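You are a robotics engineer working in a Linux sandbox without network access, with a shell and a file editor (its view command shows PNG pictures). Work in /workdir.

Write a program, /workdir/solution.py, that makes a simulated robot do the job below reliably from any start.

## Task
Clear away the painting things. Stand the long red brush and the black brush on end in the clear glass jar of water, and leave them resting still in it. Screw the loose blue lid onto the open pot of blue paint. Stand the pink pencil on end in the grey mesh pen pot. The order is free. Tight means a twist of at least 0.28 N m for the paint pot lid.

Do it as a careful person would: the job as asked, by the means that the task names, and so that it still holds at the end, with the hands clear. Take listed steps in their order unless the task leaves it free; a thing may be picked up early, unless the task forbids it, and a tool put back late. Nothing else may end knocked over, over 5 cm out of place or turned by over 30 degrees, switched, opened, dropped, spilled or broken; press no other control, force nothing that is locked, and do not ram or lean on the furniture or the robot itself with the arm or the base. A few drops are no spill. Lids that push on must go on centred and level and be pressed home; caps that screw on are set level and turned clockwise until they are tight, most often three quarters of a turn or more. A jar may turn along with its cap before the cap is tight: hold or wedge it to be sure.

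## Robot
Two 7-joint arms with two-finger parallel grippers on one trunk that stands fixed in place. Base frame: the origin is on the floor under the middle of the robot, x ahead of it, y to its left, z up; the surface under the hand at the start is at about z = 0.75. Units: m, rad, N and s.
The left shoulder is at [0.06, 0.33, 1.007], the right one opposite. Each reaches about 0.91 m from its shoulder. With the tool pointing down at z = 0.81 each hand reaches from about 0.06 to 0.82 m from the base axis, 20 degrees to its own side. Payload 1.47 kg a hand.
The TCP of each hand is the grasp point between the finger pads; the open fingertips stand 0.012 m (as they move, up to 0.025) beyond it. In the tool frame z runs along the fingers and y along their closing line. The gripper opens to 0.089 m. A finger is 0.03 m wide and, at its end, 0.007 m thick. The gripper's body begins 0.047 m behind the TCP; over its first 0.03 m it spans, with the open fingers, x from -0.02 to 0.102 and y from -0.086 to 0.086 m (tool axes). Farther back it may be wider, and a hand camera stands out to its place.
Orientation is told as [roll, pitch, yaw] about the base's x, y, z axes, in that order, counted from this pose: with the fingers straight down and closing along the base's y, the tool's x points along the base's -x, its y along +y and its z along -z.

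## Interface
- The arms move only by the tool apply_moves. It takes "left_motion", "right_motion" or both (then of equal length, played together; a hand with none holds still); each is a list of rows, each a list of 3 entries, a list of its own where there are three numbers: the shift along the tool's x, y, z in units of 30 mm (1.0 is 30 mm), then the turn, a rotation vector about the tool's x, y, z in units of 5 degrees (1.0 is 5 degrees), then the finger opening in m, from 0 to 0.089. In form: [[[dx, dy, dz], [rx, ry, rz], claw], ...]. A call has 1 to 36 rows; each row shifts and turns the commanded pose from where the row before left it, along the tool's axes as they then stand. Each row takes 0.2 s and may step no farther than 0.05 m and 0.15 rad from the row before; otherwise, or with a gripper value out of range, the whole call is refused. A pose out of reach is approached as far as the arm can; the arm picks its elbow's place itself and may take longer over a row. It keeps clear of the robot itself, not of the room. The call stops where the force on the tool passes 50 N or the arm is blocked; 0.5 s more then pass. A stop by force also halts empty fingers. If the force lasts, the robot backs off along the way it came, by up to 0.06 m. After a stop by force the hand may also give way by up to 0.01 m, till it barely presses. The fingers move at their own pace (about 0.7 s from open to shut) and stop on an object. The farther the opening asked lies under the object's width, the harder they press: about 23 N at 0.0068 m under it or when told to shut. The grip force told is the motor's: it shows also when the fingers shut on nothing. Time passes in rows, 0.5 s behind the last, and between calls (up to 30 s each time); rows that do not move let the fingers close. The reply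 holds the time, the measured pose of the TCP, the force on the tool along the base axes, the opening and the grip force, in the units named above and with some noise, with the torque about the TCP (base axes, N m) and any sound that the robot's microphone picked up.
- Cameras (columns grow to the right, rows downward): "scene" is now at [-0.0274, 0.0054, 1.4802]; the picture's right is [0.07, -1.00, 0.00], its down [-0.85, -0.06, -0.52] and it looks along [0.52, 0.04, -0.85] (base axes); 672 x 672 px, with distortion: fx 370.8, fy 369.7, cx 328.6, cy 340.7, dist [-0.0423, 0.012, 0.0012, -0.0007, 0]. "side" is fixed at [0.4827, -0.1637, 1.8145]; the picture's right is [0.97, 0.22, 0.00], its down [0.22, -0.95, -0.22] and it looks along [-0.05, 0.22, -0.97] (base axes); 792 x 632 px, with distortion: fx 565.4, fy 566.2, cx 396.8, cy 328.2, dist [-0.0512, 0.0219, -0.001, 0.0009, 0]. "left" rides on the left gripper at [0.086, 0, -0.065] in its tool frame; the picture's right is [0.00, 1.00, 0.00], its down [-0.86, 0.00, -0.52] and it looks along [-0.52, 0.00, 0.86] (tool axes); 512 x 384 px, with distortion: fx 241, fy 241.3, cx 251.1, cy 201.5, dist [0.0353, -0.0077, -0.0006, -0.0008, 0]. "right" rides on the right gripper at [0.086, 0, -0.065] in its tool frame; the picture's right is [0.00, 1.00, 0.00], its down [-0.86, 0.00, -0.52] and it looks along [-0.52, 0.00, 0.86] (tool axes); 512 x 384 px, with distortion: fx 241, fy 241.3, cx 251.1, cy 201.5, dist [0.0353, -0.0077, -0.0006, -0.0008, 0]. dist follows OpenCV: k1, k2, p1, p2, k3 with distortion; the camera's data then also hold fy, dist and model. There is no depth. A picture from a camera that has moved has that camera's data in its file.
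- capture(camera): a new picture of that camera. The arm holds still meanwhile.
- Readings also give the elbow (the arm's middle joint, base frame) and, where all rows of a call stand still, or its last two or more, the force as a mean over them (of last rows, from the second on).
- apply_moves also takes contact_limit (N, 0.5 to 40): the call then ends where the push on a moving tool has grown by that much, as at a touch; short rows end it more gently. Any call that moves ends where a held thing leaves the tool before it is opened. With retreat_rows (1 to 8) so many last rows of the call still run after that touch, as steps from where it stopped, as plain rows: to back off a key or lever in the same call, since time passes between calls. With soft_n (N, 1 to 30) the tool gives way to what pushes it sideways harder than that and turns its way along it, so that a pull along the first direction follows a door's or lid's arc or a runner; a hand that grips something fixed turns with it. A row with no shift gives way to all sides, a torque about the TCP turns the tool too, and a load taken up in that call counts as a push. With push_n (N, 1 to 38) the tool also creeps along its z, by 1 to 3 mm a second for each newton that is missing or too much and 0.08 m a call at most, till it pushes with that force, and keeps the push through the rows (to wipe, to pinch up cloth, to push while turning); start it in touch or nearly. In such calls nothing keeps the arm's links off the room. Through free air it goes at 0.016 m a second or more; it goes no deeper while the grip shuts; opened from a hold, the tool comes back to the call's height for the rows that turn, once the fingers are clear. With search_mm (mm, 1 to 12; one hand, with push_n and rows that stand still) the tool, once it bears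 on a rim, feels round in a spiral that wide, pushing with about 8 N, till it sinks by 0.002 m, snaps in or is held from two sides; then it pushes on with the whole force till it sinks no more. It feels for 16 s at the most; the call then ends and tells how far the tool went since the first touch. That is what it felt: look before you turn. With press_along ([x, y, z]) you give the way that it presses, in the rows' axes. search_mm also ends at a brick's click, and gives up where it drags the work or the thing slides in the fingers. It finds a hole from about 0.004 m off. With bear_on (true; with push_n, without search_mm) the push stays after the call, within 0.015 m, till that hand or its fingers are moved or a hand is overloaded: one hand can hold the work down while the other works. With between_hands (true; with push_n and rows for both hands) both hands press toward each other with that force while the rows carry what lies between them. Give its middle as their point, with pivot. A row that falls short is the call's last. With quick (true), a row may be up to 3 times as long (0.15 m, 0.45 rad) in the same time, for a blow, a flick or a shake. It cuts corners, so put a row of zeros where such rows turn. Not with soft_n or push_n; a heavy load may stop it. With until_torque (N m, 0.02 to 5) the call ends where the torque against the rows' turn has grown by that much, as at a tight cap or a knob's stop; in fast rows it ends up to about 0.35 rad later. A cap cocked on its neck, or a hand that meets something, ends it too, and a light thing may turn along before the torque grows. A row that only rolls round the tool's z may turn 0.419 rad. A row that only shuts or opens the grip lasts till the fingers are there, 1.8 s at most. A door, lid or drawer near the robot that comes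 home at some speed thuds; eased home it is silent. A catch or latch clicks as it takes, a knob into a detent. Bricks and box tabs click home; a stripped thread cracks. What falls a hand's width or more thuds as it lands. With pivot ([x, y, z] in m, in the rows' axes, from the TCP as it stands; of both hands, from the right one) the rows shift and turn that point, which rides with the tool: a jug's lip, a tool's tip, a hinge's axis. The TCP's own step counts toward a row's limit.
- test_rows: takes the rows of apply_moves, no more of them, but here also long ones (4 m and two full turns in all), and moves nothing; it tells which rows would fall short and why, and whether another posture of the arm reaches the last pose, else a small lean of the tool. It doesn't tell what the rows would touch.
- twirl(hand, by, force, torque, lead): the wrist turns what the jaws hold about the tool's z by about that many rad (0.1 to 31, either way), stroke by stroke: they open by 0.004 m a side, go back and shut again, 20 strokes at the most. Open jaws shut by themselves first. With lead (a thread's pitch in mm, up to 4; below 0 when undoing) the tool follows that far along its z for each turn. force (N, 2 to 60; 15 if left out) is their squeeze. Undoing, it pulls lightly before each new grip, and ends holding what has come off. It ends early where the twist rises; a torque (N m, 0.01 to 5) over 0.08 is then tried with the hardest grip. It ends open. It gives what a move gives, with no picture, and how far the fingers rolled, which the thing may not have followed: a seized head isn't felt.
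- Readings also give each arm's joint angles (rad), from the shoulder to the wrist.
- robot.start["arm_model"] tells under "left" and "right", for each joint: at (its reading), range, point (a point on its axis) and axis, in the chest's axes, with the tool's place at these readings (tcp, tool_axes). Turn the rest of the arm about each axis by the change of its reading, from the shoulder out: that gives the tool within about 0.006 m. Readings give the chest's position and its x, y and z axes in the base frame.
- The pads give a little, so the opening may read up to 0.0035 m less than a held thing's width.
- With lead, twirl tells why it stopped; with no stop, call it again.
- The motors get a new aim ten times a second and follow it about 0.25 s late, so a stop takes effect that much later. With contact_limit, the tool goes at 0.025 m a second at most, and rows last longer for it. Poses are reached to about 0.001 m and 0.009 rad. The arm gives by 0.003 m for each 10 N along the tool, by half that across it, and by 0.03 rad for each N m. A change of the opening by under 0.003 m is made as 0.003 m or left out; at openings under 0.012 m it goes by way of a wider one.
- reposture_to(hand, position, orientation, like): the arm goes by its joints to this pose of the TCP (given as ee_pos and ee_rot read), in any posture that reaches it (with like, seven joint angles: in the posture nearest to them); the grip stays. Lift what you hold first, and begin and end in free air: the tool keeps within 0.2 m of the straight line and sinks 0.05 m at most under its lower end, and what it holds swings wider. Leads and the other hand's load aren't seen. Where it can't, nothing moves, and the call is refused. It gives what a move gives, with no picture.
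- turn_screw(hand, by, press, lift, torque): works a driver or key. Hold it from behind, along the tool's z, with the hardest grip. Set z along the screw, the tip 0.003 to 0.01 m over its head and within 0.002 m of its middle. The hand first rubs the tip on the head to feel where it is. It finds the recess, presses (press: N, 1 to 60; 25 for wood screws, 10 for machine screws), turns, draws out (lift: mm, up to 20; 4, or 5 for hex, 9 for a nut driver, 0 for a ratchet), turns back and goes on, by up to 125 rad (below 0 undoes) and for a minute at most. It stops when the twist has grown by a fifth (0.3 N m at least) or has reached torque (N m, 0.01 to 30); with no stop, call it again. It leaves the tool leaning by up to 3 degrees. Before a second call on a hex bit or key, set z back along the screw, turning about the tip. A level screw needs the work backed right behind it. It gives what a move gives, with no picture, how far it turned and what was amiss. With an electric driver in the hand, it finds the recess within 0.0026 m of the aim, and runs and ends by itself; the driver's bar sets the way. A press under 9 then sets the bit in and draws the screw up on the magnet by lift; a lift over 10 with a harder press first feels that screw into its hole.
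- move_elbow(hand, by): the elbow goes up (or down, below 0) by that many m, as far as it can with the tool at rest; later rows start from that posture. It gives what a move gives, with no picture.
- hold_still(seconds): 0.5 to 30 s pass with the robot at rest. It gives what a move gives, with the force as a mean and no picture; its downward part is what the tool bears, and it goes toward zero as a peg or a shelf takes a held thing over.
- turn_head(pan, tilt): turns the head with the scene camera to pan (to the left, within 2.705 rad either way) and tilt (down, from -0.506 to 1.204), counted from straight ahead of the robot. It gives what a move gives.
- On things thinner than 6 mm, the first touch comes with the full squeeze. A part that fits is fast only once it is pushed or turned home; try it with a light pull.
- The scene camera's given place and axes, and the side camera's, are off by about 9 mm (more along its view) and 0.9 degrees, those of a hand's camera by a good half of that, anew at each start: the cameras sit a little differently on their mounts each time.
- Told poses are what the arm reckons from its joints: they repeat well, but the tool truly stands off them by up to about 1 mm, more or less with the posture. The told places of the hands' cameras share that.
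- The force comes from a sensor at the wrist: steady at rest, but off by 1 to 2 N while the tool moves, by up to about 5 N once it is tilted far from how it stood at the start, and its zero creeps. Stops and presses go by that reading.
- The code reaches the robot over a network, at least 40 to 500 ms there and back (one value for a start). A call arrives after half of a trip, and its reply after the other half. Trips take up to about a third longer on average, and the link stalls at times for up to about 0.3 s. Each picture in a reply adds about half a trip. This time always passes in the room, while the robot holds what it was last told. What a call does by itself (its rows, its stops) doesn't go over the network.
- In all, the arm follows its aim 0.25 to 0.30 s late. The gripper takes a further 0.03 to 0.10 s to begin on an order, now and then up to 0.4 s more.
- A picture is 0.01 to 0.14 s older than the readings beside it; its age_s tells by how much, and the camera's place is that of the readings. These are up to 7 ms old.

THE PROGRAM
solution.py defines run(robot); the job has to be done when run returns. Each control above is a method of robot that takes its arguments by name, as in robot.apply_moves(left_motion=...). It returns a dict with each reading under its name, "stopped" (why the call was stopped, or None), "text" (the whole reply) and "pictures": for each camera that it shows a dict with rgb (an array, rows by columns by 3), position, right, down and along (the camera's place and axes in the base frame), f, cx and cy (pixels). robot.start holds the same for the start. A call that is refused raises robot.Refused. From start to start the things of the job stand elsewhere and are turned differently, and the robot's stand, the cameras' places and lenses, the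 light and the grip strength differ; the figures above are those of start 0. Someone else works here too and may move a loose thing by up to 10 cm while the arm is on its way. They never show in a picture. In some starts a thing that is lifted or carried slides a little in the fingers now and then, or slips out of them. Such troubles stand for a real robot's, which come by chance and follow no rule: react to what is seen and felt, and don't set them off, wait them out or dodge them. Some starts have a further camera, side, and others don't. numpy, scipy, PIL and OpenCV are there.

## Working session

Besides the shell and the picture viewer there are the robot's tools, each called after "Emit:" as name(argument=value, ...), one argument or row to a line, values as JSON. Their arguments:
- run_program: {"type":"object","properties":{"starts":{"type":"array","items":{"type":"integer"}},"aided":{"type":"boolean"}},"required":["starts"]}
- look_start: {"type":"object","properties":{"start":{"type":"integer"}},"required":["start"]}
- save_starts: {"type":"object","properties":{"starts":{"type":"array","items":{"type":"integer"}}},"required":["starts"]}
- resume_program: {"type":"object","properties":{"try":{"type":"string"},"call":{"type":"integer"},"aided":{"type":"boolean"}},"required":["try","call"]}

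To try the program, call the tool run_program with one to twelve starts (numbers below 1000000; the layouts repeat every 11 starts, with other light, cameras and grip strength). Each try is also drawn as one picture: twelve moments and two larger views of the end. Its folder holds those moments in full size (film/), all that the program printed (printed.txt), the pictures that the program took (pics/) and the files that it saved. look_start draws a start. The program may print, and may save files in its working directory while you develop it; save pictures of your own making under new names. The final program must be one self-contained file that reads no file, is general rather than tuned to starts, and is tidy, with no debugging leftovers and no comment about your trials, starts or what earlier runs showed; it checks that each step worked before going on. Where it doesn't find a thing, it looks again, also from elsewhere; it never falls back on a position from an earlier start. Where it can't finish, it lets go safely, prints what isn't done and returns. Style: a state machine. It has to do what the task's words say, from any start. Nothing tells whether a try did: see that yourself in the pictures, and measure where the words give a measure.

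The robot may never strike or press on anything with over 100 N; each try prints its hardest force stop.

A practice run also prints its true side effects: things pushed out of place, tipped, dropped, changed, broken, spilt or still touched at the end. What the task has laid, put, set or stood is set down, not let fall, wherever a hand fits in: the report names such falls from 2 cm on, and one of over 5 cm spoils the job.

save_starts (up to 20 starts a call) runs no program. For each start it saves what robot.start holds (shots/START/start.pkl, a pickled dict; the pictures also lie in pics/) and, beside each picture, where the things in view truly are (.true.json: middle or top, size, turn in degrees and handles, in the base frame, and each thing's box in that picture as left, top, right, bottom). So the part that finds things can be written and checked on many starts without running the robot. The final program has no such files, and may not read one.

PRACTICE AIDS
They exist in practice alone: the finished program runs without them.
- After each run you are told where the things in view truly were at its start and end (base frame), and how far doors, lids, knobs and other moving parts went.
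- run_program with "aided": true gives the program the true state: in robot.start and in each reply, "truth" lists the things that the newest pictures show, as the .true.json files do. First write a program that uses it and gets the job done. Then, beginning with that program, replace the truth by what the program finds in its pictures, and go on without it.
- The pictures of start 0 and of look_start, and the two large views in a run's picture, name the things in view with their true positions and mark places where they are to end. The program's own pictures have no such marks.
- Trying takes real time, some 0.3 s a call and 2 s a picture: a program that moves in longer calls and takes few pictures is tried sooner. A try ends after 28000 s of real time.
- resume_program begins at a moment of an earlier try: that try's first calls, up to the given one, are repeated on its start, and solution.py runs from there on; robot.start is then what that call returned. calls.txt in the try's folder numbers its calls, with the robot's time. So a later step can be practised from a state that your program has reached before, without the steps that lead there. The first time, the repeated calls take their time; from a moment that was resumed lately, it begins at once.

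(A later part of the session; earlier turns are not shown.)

Emit:
run_program(
  starts=[44,45,46,47,48,49,50,51,52,53,54],
  aided=true,
)

```text
start 44: the program ran to its end; ended at 488 s after 288 calls; force stops 0; side effects: none; picture: runs/034_start44/film.png
truly, at the start (base frame, m): art brush middle [0.508, 0.383, 0.755], turned 42.0 degrees; rinsing jar middle [0.44, 0.105, 0.794], turned 127.0 degrees; paste brush middle [0.569, -0.177, 0.754], turned 178.0 degrees; paint pot middle [0.689, 0.089, 0.775], turned 27.0 degrees; coloured pencil middle [0.718, -0.114, 0.753], turned -123.0 degrees; pen pot middle [0.574, -0.26, 0.799], turned -142.0 degrees; paint pot lid middle [0.5, 0.2, 0.756], turned -90.0 degrees
truly, at the end (base frame, m): art brush middle [0.468, 0.109, 0.851], turned -174.0 degrees; rinsing jar middle [0.44, 0.105, 0.794], turned 127.0 degrees; paste brush middle [0.459, 0.1, 0.832], turned -171.0 degrees; paint pot middle [0.693, 0.087, 0.775], turned 7.0 degrees; coloured pencil middle [0.575, -0.25, 0.817], turned 79.0 degrees; pen pot middle [0.574, -0.26, 0.799], turned -142.0 degrees
truly, parts that move: black binder clip upper wire turns from 0 (shut) to 160 (open) degrees: -0 at the start, -0 to -0 on the way, -0 at the end; black binder clip jaw turns from 0 (shut) to 38 (open) degrees: -0 at the start, -0 to -0 on the way, -0 at the end; black binder clip lower wire turns from 0 (shut) to 160 (open) degrees: -0 at the start, -0 to -0 on the way, -0 at the end; hot glue rod slides from 0 (shut) to 45 (open) mm: 0 at the start, 0 to 0 on the way, 0 at the end; glue gun switch slides from 0 (shut) to 8 (open) mm: 0 at the start, 0 to 0 on the way, 0 at the end; glue gun trigger slides from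 0 (shut) to 10 (open) mm: -0 at the start, -0 to -0 on the way, -0 at the end
offsets {'left': ([-2.4, 0.1, -4.6], 14.7), 'right': ([-2.6, 0.1, 3.4], 14.4)}
the lid is tight at a twist of 0.47 N m
done: screw the lid tight onto the paint pot
done: stand the pencil in the pen pot
done: stand the black brush in the jar
done: stand the red brush in the jar

start 45: the program ran to its end; ended at 440 s after 268 calls; force stops 0; side effects: none; picture: runs/034_start45/film.png
truly, at the start (base frame, m): art brush middle [0.589, 0.292, 0.755], turned -98.0 degrees; rinsing jar middle [0.496, -0.029, 0.794], turned -99.0 degrees; paste brush middle [0.503, -0.431, 0.754], turned -5.0 degrees; paint pot middle [0.642, 0.085, 0.775], turned 151.0 degrees; coloured pencil middle [0.697, -0.035, 0.753], turned -33.0 degrees; pen pot middle [0.566, -0.221, 0.799], turned -149.0 degrees; paint pot lid middle [0.5, 0.15, 0.756], turned -90.0 degrees
truly, at the end (base frame, m): art brush middle [0.478, -0.004, 0.855], turned -67.0 degrees; rinsing jar middle [0.496, -0.029, 0.794], turned -99.0 degrees; paste brush middle [0.498, -0.01, 0.831], turned -91.0 degrees; paint pot middle [0.646, 0.087, 0.775], turned 136.0 degrees; coloured pencil middle [0.568, -0.213, 0.815], turned -100.0 degrees; pen pot middle [0.566, -0.221, 0.799], turned -149.0 degrees
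truly, parts that move: black binder clip upper wire turns from 0 (shut) to 160 (open) degrees: -0 at the start, -0 to -0 on the way, -0 at the end; black binder clip jaw turns from 0 (shut) to 38 (open) degrees: -0 at the start, -0 to -0 on the way, -0 at the end; black binder clip lower wire turns from 0 (shut) to 160 (open) degrees: -0 at the start, -0 to -0 on the way, -0 at the end; hot glue rod slides from 0 (shut) to 45 (open) mm: 0 at the start, 0 to 0 on the way, 0 at the end; glue gun trigger slides from 0 (shut) to 10 (open) mm: -0 at the start, -0 to -0 on the way, -0 at the end
offsets {'left': ([-0.3, 1.1, -4.2], -11.3), 'right': ([-2.1, 1.0, 4.9], -14.8)}
the lid is tight at a twist of 0.44 N m
done: screw the lid tight onto the paint pot
done: stand the pencil in the pen pot
done: stand the black brush in the jar
done: stand the red brush in the jar

start 46: the program ran to its end; ended at 507 s after 292 calls; force stops 0; side effects: none; picture: runs/034_start46/film.png
truly, at the start (base frame, m): art brush middle [0.624, 0.241, 0.755], turned 137.0 degrees; rinsing jar middle [0.669, -0.089, 0.794], turned 104.0 degrees; paste brush middle [0.63, -0.512, 0.754], turned -43.0 degrees; paint pot middle [0.555, -0.061, 0.775], turned 73.0 degrees; coloured pencil middle [0.746, -0.196, 0.753], turned -27.0 degrees; pen pot middle [0.604, -0.33, 0.799], turned -2.0 degrees; paint pot lid middle [0.55, 0.1, 0.756], turned -90.0 degrees
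truly, at the end (base frame, m): art brush middle [0.68, -0.116, 0.852], turned 124.0 degrees; rinsing jar middle [0.669, -0.089, 0.794], turned 104.0 degrees; paste brush middle [0.674, -0.071, 0.831], turned -101.0 degrees; paint pot middle [0.559, -0.065, 0.775], turned 59.0 degrees; coloured pencil middle [0.608, -0.323, 0.815], turned -121.0 degrees; pen pot middle [0.604, -0.33, 0.799], turned -2.0 degrees
truly, parts that move: black binder clip jaw turns from 0 (shut) to 38 (open) degrees: -0 at the start, -0 to -0 on the way, -0 at the end; black binder clip upper wire turns from 0 (shut) to 160 (open) degrees: -0 at the start, -0 to -0 on the way, -0 at the end; black binder clip lower wire turns from 0 (shut) to 160 (open) degrees: -0 at the start, -0 to -0 on the way, -0 at the end; hot glue rod slides from 0 (shut) to 45 (open) mm: 0 at the start, 0 to 0 on the way, 0 at the end; glue gun trigger slides from 0 (shut) to 10 (open) mm: -0 at the start, -0 to -0 on the way, -0 at the end
offsets {'left': ([-1.9, -2.4, 3.2], -12.8), 'right': ([1.7, -2.7, 3.5], -15.2)}
the lid is tight at a twist of 0.50 N m
TAKE_STICK: the fingers stand on something beside the red brush
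done: screw the lid tight onto the paint pot
done: stand the pencil in the pen pot
done: stand the black brush in the jar
done: stand the red brush in the jar

start 47: the program ran to its end; ended at 680 s after 362 calls; force stops 0; side effects: none; picture: runs/034_start47/film.png
truly, at the start (base frame, m): art brush middle [0.564, 0.3, 0.755], turned 51.0 degrees; rinsing jar middle [0.695, -0.025, 0.794], turned -170.0 degrees; paste brush middle [0.542, -0.378, 0.754], turned 133.0 degrees; paint pot middle [0.435, -0.009, 0.775], turned 68.0 degrees; coloured pencil middle [0.688, -0.178, 0.753], turned -143.0 degrees; pen pot middle [0.417, -0.242, 0.799], turned 93.0 degrees; paper swim ring middle [0.685, -0.265, 0.75], its own corners [[0.674, -0.254, 0.75], [0.674, -0.276, 0.75], [0.696, -0.276, 0.75], [0.696, -0.254, 0.75]], 100% lying open; paper swim ring middle [0.68, -0.335, 0.75], its own corners [[0.669, -0.324, 0.75], [0.669, -0.346, 0.75], [0.691, -0.346, 0.75], [0.691, -0.325, 0.75]], 100% lying open
truly, at the end (base frame, m): art brush middle [0.698, -0.054, 0.851], turned 102.0 degrees; rinsing jar middle [0.695, -0.025, 0.794], turned -170.0 degrees; paste brush middle [0.687, -0.045, 0.833], turned 99.0 degrees; paint pot middle [0.435, -0.014, 0.775], turned 49.0 degrees; coloured pencil middle [0.421, -0.252, 0.817], turned -87.0 degrees; pen pot middle [0.417, -0.242, 0.799], turned 93.0 degrees
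truly, parts that move: black binder clip upper wire turns from 0 (shut) to 160 (open) degrees: -0 at the start, -0 to -0 on the way, -0 at the end; black binder clip jaw turns from 0 (shut) to 38 (open) degrees: -0 at the start, -0 to -0 on the way, -0 at the end; black binder clip lower wire turns from 0 (shut) to 160 (open) degrees: -0 at the start, -0 to -0 on the way, -0 at the end; hot glue rod slides from 0 (shut) to 45 (open) mm: 0 at the start, 0 to 0 on the way, 0 at the end; glue gun trigger slides from 0 (shut) to 10 (open) mm: -0 at the start, -0 to -0 on the way, -0 at the end; glue gun switch slides from 0 (shut) to 8 (open) mm: 0 at the start, 0 to 0 on the way, 0 at the end
offsets {'left': ([-1.7, 2.3, -5.0], -12.4), 'right': ([-3.0, -2.5, -3.1], 12.5)}
the lid is tight at a twist of 0.47 N m
TAKE_STICK: the right arm was stopped: stopped in row 4 (right hand): the held thing left the tool; the commanded pose is now the measured one
TAKE_STICK: the right arm was stopped: stopped in row 4 (right hand): the held thing left the tool; the commanded pose is now the measured one
TAKE_STICK: the fingers did not close on the black brush
STAND_STICK: the left arm was stopped: stopped (left hand): the held thing left the tool; the commanded pose is now the measured one
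done: screw the lid tight onto the paint pot
done: stand the pencil in the pen pot
done: stand the black brush in the jar
done: stand the red brush in the jar

start 48: the program ran to its end; ended at 421 s after 264 calls; force stops 0; side effects: none; picture: runs/034_start48/film.png
truly, at the start (base frame, m): art brush middle [0.595, 0.184, 0.755], turned -14.0 degrees; rinsing jar middle [0.506, -0.05, 0.794], turned -168.0 degrees; paste brush middle [0.641, -0.309, 0.754], turned 35.0 degrees; paint pot middle [0.68, 0.031, 0.775], turned 68.0 degrees; coloured pencil middle [0.724, -0.159, 0.753], turned 3.0 degrees; pen pot middle [0.499, -0.211, 0.799], turned -76.0 degrees; paint pot lid middle [0.55, 0.1, 0.756], turned -90.0 degrees
truly, at the end (base frame, m): art brush middle [0.522, -0.074, 0.852], turned 137.0 degrees; rinsing jar middle [0.506, -0.05, 0.794], turned -168.0 degrees; paste brush middle [0.52, -0.061, 0.831], turned 142.0 degrees; paint pot middle [0.682, 0.026, 0.775], turned 44.0 degrees; coloured pencil middle [0.501, -0.203, 0.815], turned -104.0 degrees; pen pot middle [0.499, -0.211, 0.799], turned -76.0 degrees
truly, parts that move: black binder clip jaw turns from 0 (shut) to 38 (open) degrees: -0 at the start, -0 to -0 on the way, -0 at the end; black binder clip upper wire turns from 0 (shut) to 160 (open) degrees: -0 at the start, -0 to -0 on the way, -0 at the end; black binder clip lower wire turns from 0 (shut) to 160 (open) degrees: -0 at the start, -0 to -0 on the way, -0 at the end; hot glue rod slides from 0 (shut) to 45 (open) mm: 0 at the start, 0 to 0 on the way, 0 at the end
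offsets {'left': ([-0.7, -1.0, -4.8], -13.6), 'right': ([-2.0, 2.7, 3.6], 12.5)}
the lid is tight at a twist of 0.48 N m
done: screw the lid tight onto the paint pot
done: stand the pencil in the pen pot
done: stand the black brush in the jar
done: stand the red brush in the jar

start 49: the program ran to its end; ended at 419 s after 287 calls; force stops 0; side effects: none; picture: runs/034_start49/film.png
truly, at the start (base frame, m): art brush middle [0.538, 0.423, 0.755], turned 93.0 degrees; rinsing jar middle [0.601, 0.029, 0.794], turned 52.0 degrees; paste brush middle [0.446, -0.266, 0.754], turned -133.0 degrees; paint pot middle [0.462, 0.041, 0.775], turned 93.0 degrees; coloured pencil middle [0.693, -0.139, 0.753], turned 5.0 degrees; pen pot middle [0.441, -0.092, 0.799], turned -64.0 degrees; paint pot lid middle [0.5, 0.2, 0.756], turned -90.0 degrees
truly, at the end (base frame, m): art brush middle [0.599, 0.058, 0.851], turned -93.0 degrees; rinsing jar middle [0.601, 0.029, 0.794], turned 52.0 degrees; paste brush middle [0.606, 0.047, 0.831], turned -96.0 degrees; paint pot middle [0.461, 0.036, 0.775], turned 72.0 degrees; coloured pencil middle [0.439, -0.084, 0.815], turned -81.0 degrees; pen pot middle [0.441, -0.092, 0.799], turned -64.0 degrees
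truly, parts that move: black binder clip upper wire turns from 0 (shut) to 160 (open) degrees: -0 at the start, -0 to -0 on the way, -0 at the end; black binder clip jaw turns from 0 (shut) to 38 (open) degrees: -0 at the start, -0 to -0 on the way, -0 at the end; black binder clip lower wire turns from 0 (shut) to 160 (open) degrees: -0 at the start, -0 to -0 on the way, -0 at the end; hot glue rod slides from 0 (shut) to 45 (open) mm: 0 at the start, 0 to 0 on the way, 0 at the end; glue gun switch slides from 0 (shut) to 8 (open) mm: 0 at the start, 0 to 0 on the way, 0 at the end
offsets {'left': ([-2.9, 0.3, 3.1], -14.7), 'right': ([-2.8, -1.4, 3.8], 15.6)}
the lid is tight at a twist of 0.48 N m
done: screw the lid tight onto the paint pot
done: stand the pencil in the pen pot
done: stand the black brush in the jar
done: stand the red brush in the jar

start 50: the program ran to its end; ended at 422 s after 284 calls; force stops 0; side effects: none; picture: runs/034_start50/film.png
truly, at the start (base frame, m): art brush middle [0.656, 0.194, 0.755], turned -4.0 degrees; rinsing jar middle [0.533, -0.192, 0.794], turned 69.0 degrees; paste brush middle [0.517, -0.507, 0.754], turned -15.0 degrees; paint pot middle [0.529, -0.029, 0.775], turned 31.0 degrees; coloured pencil middle [0.752, -0.223, 0.753], turned 66.0 degrees; pen pot middle [0.607, -0.412, 0.799], turned 81.0 degrees; paint pot lid middle [0.55, 0.1, 0.756], turned -90.0 degrees
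truly, at the end (base frame, m): art brush middle [0.528, -0.22, 0.851], turned 88.0 degrees; rinsing jar middle [0.533, -0.192, 0.794], turned 69.0 degrees; paste brush middle [0.542, -0.176, 0.831], turned -111.0 degrees; paint pot middle [0.53, -0.032, 0.775], turned 16.0 degrees; coloured pencil middle [0.612, -0.405, 0.815], turned -140.0 degrees; pen pot middle [0.607, -0.412, 0.799], turned 81.0 degrees
truly, parts that move: black binder clip jaw turns from 0 (shut) to 38 (open) degrees: -0 at the start, -0 to -0 on the way, -0 at the end; black binder clip upper wire turns from 0 (shut) to 160 (open) degrees: -0 at the start, -0 to -0 on the way, -0 at the end; black binder clip lower wire turns from 0 (shut) to 160 (open) degrees: -0 at the start, -0 to -0 on the way, -0 at the end; hot glue rod slides from 0 (shut) to 45 (open) mm: 0 at the start, 0 to 0 on the way, 0 at the end; glue gun switch slides from 0 (shut) to 8 (open) mm: 0 at the start, 0 to 0 on the way, 0 at the end; glue gun trigger slides from 0 (shut) to 10 (open) mm: -0 at the start, -0 to -0 on the way, -0 at the end
offsets {'left': ([1.5, -1.4, -4.6], 14.3), 'right': ([0.4, -0.4, 3.4], 10.3)}
the lid is tight at a twist of 0.48 N m
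done: screw the lid tight onto the paint pot
done: stand the pencil in the pen pot
done: stand the black brush in the jar
done: stand the red brush in the jar

start 51: the program ran to its end; ended at 411 s after 265 calls; force stops 0; side effects: none; picture: runs/034_start51/film.png
truly, at the start (base frame, m): art brush middle [0.589, 0.325, 0.755], turned 140.0 degrees; rinsing jar middle [0.541, 0.112, 0.794], turned -32.0 degrees; paste brush middle [0.349, -0.348, 0.754], turned 99.0 degrees; paint pot middle [0.375, 0.041, 0.775], turned -140.0 degrees; coloured pencil middle [0.6, -0.134, 0.753], turned -138.0 degrees; pen pot middle [0.421, -0.175, 0.799], turned 29.0 degrees; paint pot lid middle [0.45, 0.15, 0.756], turned -90.0 degrees; paper swim ring middle [0.635, -0.265, 0.75], its own corners [[0.624, -0.254, 0.75], [0.624, -0.276, 0.75], [0.646, -0.276, 0.75], [0.646, -0.254, 0.75]], 100% lying open; paper swim ring middle [0.63, -0.335, 0.75], its own corners [[0.619, -0.324, 0.75], [0.619, -0.346, 0.75], [0.641, -0.346, 0.75], [0.641, -0.325, 0.75]], 100% lying open; wooden parasol stand middle [0.7, -0.295, 0.763], turned -90.0 degrees
truly, at the end (base frame, m): art brush middle [0.569, 0.105, 0.851], turned 161.0 degrees; rinsing jar middle [0.541, 0.112, 0.794], turned -32.0 degrees; paste brush middle [0.555, 0.099, 0.832], turned 153.0 degrees; paint pot middle [0.377, 0.038, 0.775], turned -151.0 degrees; coloured pencil middle [0.464, -0.19, 0.815], turned -84.0 degrees; pen pot middle [0.467, -0.197, 0.799], turned 29.0 degrees
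truly, parts that move: black binder clip upper wire turns from 0 (shut) to 160 (open) degrees: -0 at the start, -0 to -0 on the way, -0 at the end; black binder clip jaw turns from 0 (shut) to 38 (open) degrees: -0 at the start, -0 to -0 on the way, -0 at the end; black binder clip lower wire turns from 0 (shut) to 160 (open) degrees: -0 at the start, -0 to -0 on the way, -0 at the end
offsets {'left': ([1.3, -2.2, -3.6], 13.0), 'right': ([1.8, 1.3, 3.5], -12.4)}
the lid is tight at a twist of 0.46 N m
done: screw the lid tight onto the paint pot
done: stand the pencil in the pen pot
done: stand the black brush in the jar
done: stand the red brush in the jar

start 52: the program ran to its end; ended at 388 s after 256 calls; force stops 0; side effects: none; picture: runs/034_start52/film.png
truly, at the start (base frame, m): art brush middle [0.516, 0.374, 0.755], turned -162.0 degrees; rinsing jar middle [0.548, 0.021, 0.794], turned -39.0 degrees; paste brush middle [0.371, -0.052, 0.754], turned 53.0 degrees; paint pot middle [0.392, 0.093, 0.775], turned 125.0 degrees; coloured pencil middle [0.605, -0.087, 0.753], turned 2.0 degrees; pen pot middle [0.457, -0.271, 0.799], turned 2.0 degrees; paint pot lid middle [0.45, 0.2, 0.756], turned -90.0 degrees
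truly, at the end (base frame, m): art brush middle [0.547, -0.008, 0.851], turned 82.0 degrees; rinsing jar middle [0.548, 0.021, 0.794], turned -39.0 degrees; paste brush middle [0.54, 0.004, 0.831], turned 83.0 degrees; paint pot middle [0.396, 0.092, 0.775], turned 120.0 degrees; coloured pencil middle [0.454, -0.262, 0.815], turned -99.0 degrees; pen pot middle [0.457, -0.271, 0.799], turned 2.0 degrees
truly, parts that move: black binder clip upper wire turns from 0 (shut) to 160 (open) degrees: -0 at the start, -0 to -0 on the way, -0 at the end; black binder clip jaw turns from 0 (shut) to 38 (open) degrees: -0 at the start, -0 to -0 on the way, -0 at the end; black binder clip lower wire turns from 0 (shut) to 160 (open) degrees: -0 at the start, -0 to -0 on the way, -0 at the end; hot glue rod slides from 0 (shut) to 45 (open) mm: 0 at the start, 0 to 0 on the way, 0 at the end; glue gun switch slides from 0 (shut) to 8 (open) mm: 0 at the start, 0 to 0 on the way, 0 at the end; glue gun trigger slides from 0 (shut) to 10 (open) mm: -0 at the start, -0 to -0 on the way, -0 at the end
offsets {'left': ([-2.1, 1.1, -3.0], 13.6), 'right': ([0.1, 0.6, -4.6], -14.6)}
the lid is tight at a twist of 0.40 N m
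done: screw the lid tight onto the paint pot
done: stand the pencil in the pen pot
done: stand the black brush in the jar
done: stand the red brush in the jar

start 53: the program ran to its end; ended at 455 s after 284 calls; force stops 0; side effects: none; picture: runs/034_start53/film.png
truly, at the start (base frame, m): art brush middle [0.544, 0.334, 0.755], turned 170.0 degrees; rinsing jar middle [0.631, 0.051, 0.794], turned 173.0 degrees; paste brush middle [0.531, -0.249, 0.754], turned 71.0 degrees; paint pot middle [0.483, 0.069, 0.775], turned 36.0 degrees; coloured pencil middle [0.673, -0.076, 0.753], turned 60.0 degrees; pen pot middle [0.376, -0.125, 0.799], turned 66.0 degrees; paint pot lid middle [0.45, 0.2, 0.756], turned -90.0 degrees; paper swim ring middle [0.635, -0.215, 0.75], its own corners [[0.624, -0.204, 0.75], [0.624, -0.226, 0.75], [0.646, -0.226, 0.75], [0.646, -0.204, 0.75]], 100% lying open; paper swim ring middle [0.63, -0.285, 0.75], its own corners [[0.619, -0.274, 0.75], [0.619, -0.296, 0.75], [0.641, -0.296, 0.75], [0.641, -0.275, 0.75]], 100% lying open; wooden parasol stand middle [0.7, -0.245, 0.763], turned -90.0 degrees
truly, at the end (base frame, m): art brush middle [0.657, 0.038, 0.851], turned 162.0 degrees; rinsing jar middle [0.631, 0.051, 0.794], turned 173.0 degrees; paste brush middle [0.65, 0.049, 0.831], turned 165.0 degrees; paint pot middle [0.49, 0.062, 0.775], turned 18.0 degrees; coloured pencil middle [0.383, -0.131, 0.815], turned 121.0 degrees; pen pot middle [0.376, -0.125, 0.799], turned 66.0 degrees
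truly, parts that move: black binder clip upper wire turns from 0 (shut) to 160 (open) degrees: -0 at the start, -0 to -0 on the way, -0 at the end; black binder clip jaw turns from 0 (shut) to 38 (open) degrees: -0 at the start, -0 to -0 on the way, -0 at the end; black binder clip lower wire turns from 0 (shut) to 160 (open) degrees: -0 at the start, -0 to -0 on the way, -0 at the end; hot glue rod slides from 0 (shut) to 45 (open) mm: 0 at the start, 0 to 0 on the way, 0 at the end; glue gun switch slides from 0 (shut) to 8 (open) mm: 0 at the start, 0 to 0 on the way, 0 at the end; glue gun trigger slides from 0 (shut) to 10 (open) mm: -0 at the start, -0 to -0 on the way, -0 at the end
offsets {'left': ([-2.2, -1.7, -4.7], -13.9), 'right': ([2.9, 0.7, 3.7], -11.5)}
the lid is tight at a twist of 0.45 N m
TAKE_STICK: the fingers did not close on the red brush
done: screw the lid tight onto the paint pot
done: stand the pencil in the pen pot
done: stand the black brush in the jar
done: stand the red brush in the jar

start 54: the program ran to its end; ended at 675 s after 361 calls; force stops 0; side effects: none; picture: runs/034_start54/film.png
truly, at the start (base frame, m): art brush middle [0.444, 0.431, 0.755], turned -44.0 degrees; rinsing jar middle [0.501, 0.025, 0.794], turned 127.0 degrees; paste brush middle [0.644, -0.319, 0.754], turned -178.0 degrees; paint pot middle [0.639, 0.13, 0.775], turned 135.0 degrees; coloured pencil middle [0.656, -0.124, 0.753], turned 136.0 degrees; pen pot middle [0.486, -0.323, 0.799], turned -103.0 degrees; paint pot lid middle [0.5, 0.2, 0.756], turned -90.0 degrees
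truly, at the end (base frame, m): art brush middle [0.523, 0.043, 0.851], turned -135.0 degrees; rinsing jar middle [0.501, 0.025, 0.794], turned 128.0 degrees; paste brush middle [0.521, 0.029, 0.833], turned -140.0 degrees; paint pot middle [0.644, 0.129, 0.775], turned 125.0 degrees; coloured pencil middle [0.493, -0.309, 0.817], turned 91.0 degrees; pen pot middle [0.488, -0.319, 0.799], turned -104.0 degrees
truly, parts that move: black binder clip upper wire turns from 0 (shut) to 160 (open) degrees: -0 at the start, -0 to -0 on the way, -0 at the end; black binder clip jaw turns from 0 (shut) to 38 (open) degrees: -0 at the start, -0 to -0 on the way, -0 at the end; black binder clip lower wire turns from 0 (shut) to 160 (open) degrees: -0 at the start, -0 to -0 on the way, -0 at the end; hot glue rod slides from 0 (shut) to 45 (open) mm: 0 at the start, 0 to 0 on the way, 0 at the end; glue gun trigger slides from 0 (shut) to 10 (open) mm: -0 at the start, -0 to -0 on the way, -0 at the end
offsets {'left': ([1.6, 0.6, 3.4], 11.1), 'right': ([-0.5, -2.3, -4.9], 10.9)}
the lid is tight at a twist of 0.47 N m
TAKE_STICK: the right arm was stopped: stopped in row 4 (right hand): the held thing left the tool; the commanded pose is now the measured one
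STAND_STICK: found no way to the jar
TAKE_STICK: the fingers did not close on the black brush
done: screw the lid tight onto the paint pot
done: stand the pencil in the pen pot
done: stand the black brush in the jar
done: stand the red brush in the jar
```

```bash
cd /workdir && ./build.sh && cp -r src src_034 && cp solution.py final_c.py && awk 'length>120' solution.py | wc -l && wc -l solution.py && grep -n -i -E "debug|trace|truth|pickle|open\(|start [0-9]|trial|TODO" solution.py | head -30; cat build.sh
```

```text
2201 solution.py
0
2201 solution.py
806:        trials = starts[:, None] + moves * 0.7 ** k
807:        scores = score(trials.reshape(-1, len(steps))).reshape(len(starts), -1)
808:        starts = trials[np.arange(len(starts)), scores.argmax(axis=1)]
932:    contrasts, spots = climb(lambda trials: face_contrast(view, face, trials, 0.003), spots, (0.003, 0.003, 0), 5)
954:    _, starts = climb(lambda trials: face_contrast(view, face, trials, 0.003), starts, (0.002,) * 3, 4)
960:    def misses(trial):
961:        tilted = fit.rim._replace(offsets=fit.rim.offsets @ rotation([*trial[3:], 0]).T)
962:        return np.append(rim_misses(view, tilted, trial[:3]), trial[3:] / rad(3))
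981:    def misses(trial):
983:            view.camera = corrected(view.told, trial[:6])
984:        top = at_height(trial[6:], face.height)
986:                               trial[:6] / MOUNT_SPREAD])
#!/bin/bash
# ./build.sh [exp modules...]   (OUT=file to build elsewhere)
out=${OUT:-solution.py}
f="src/*.py"; for e in "$@"; do f="$f exp/$e.py"; done
first=1; for p in $f; do [ $first = 1 ] || printf '\n\n'; first=0; cat $p; done > $out
python3 -c "compile(open('$out').read(),'$out','exec')" && wc -l $out
```

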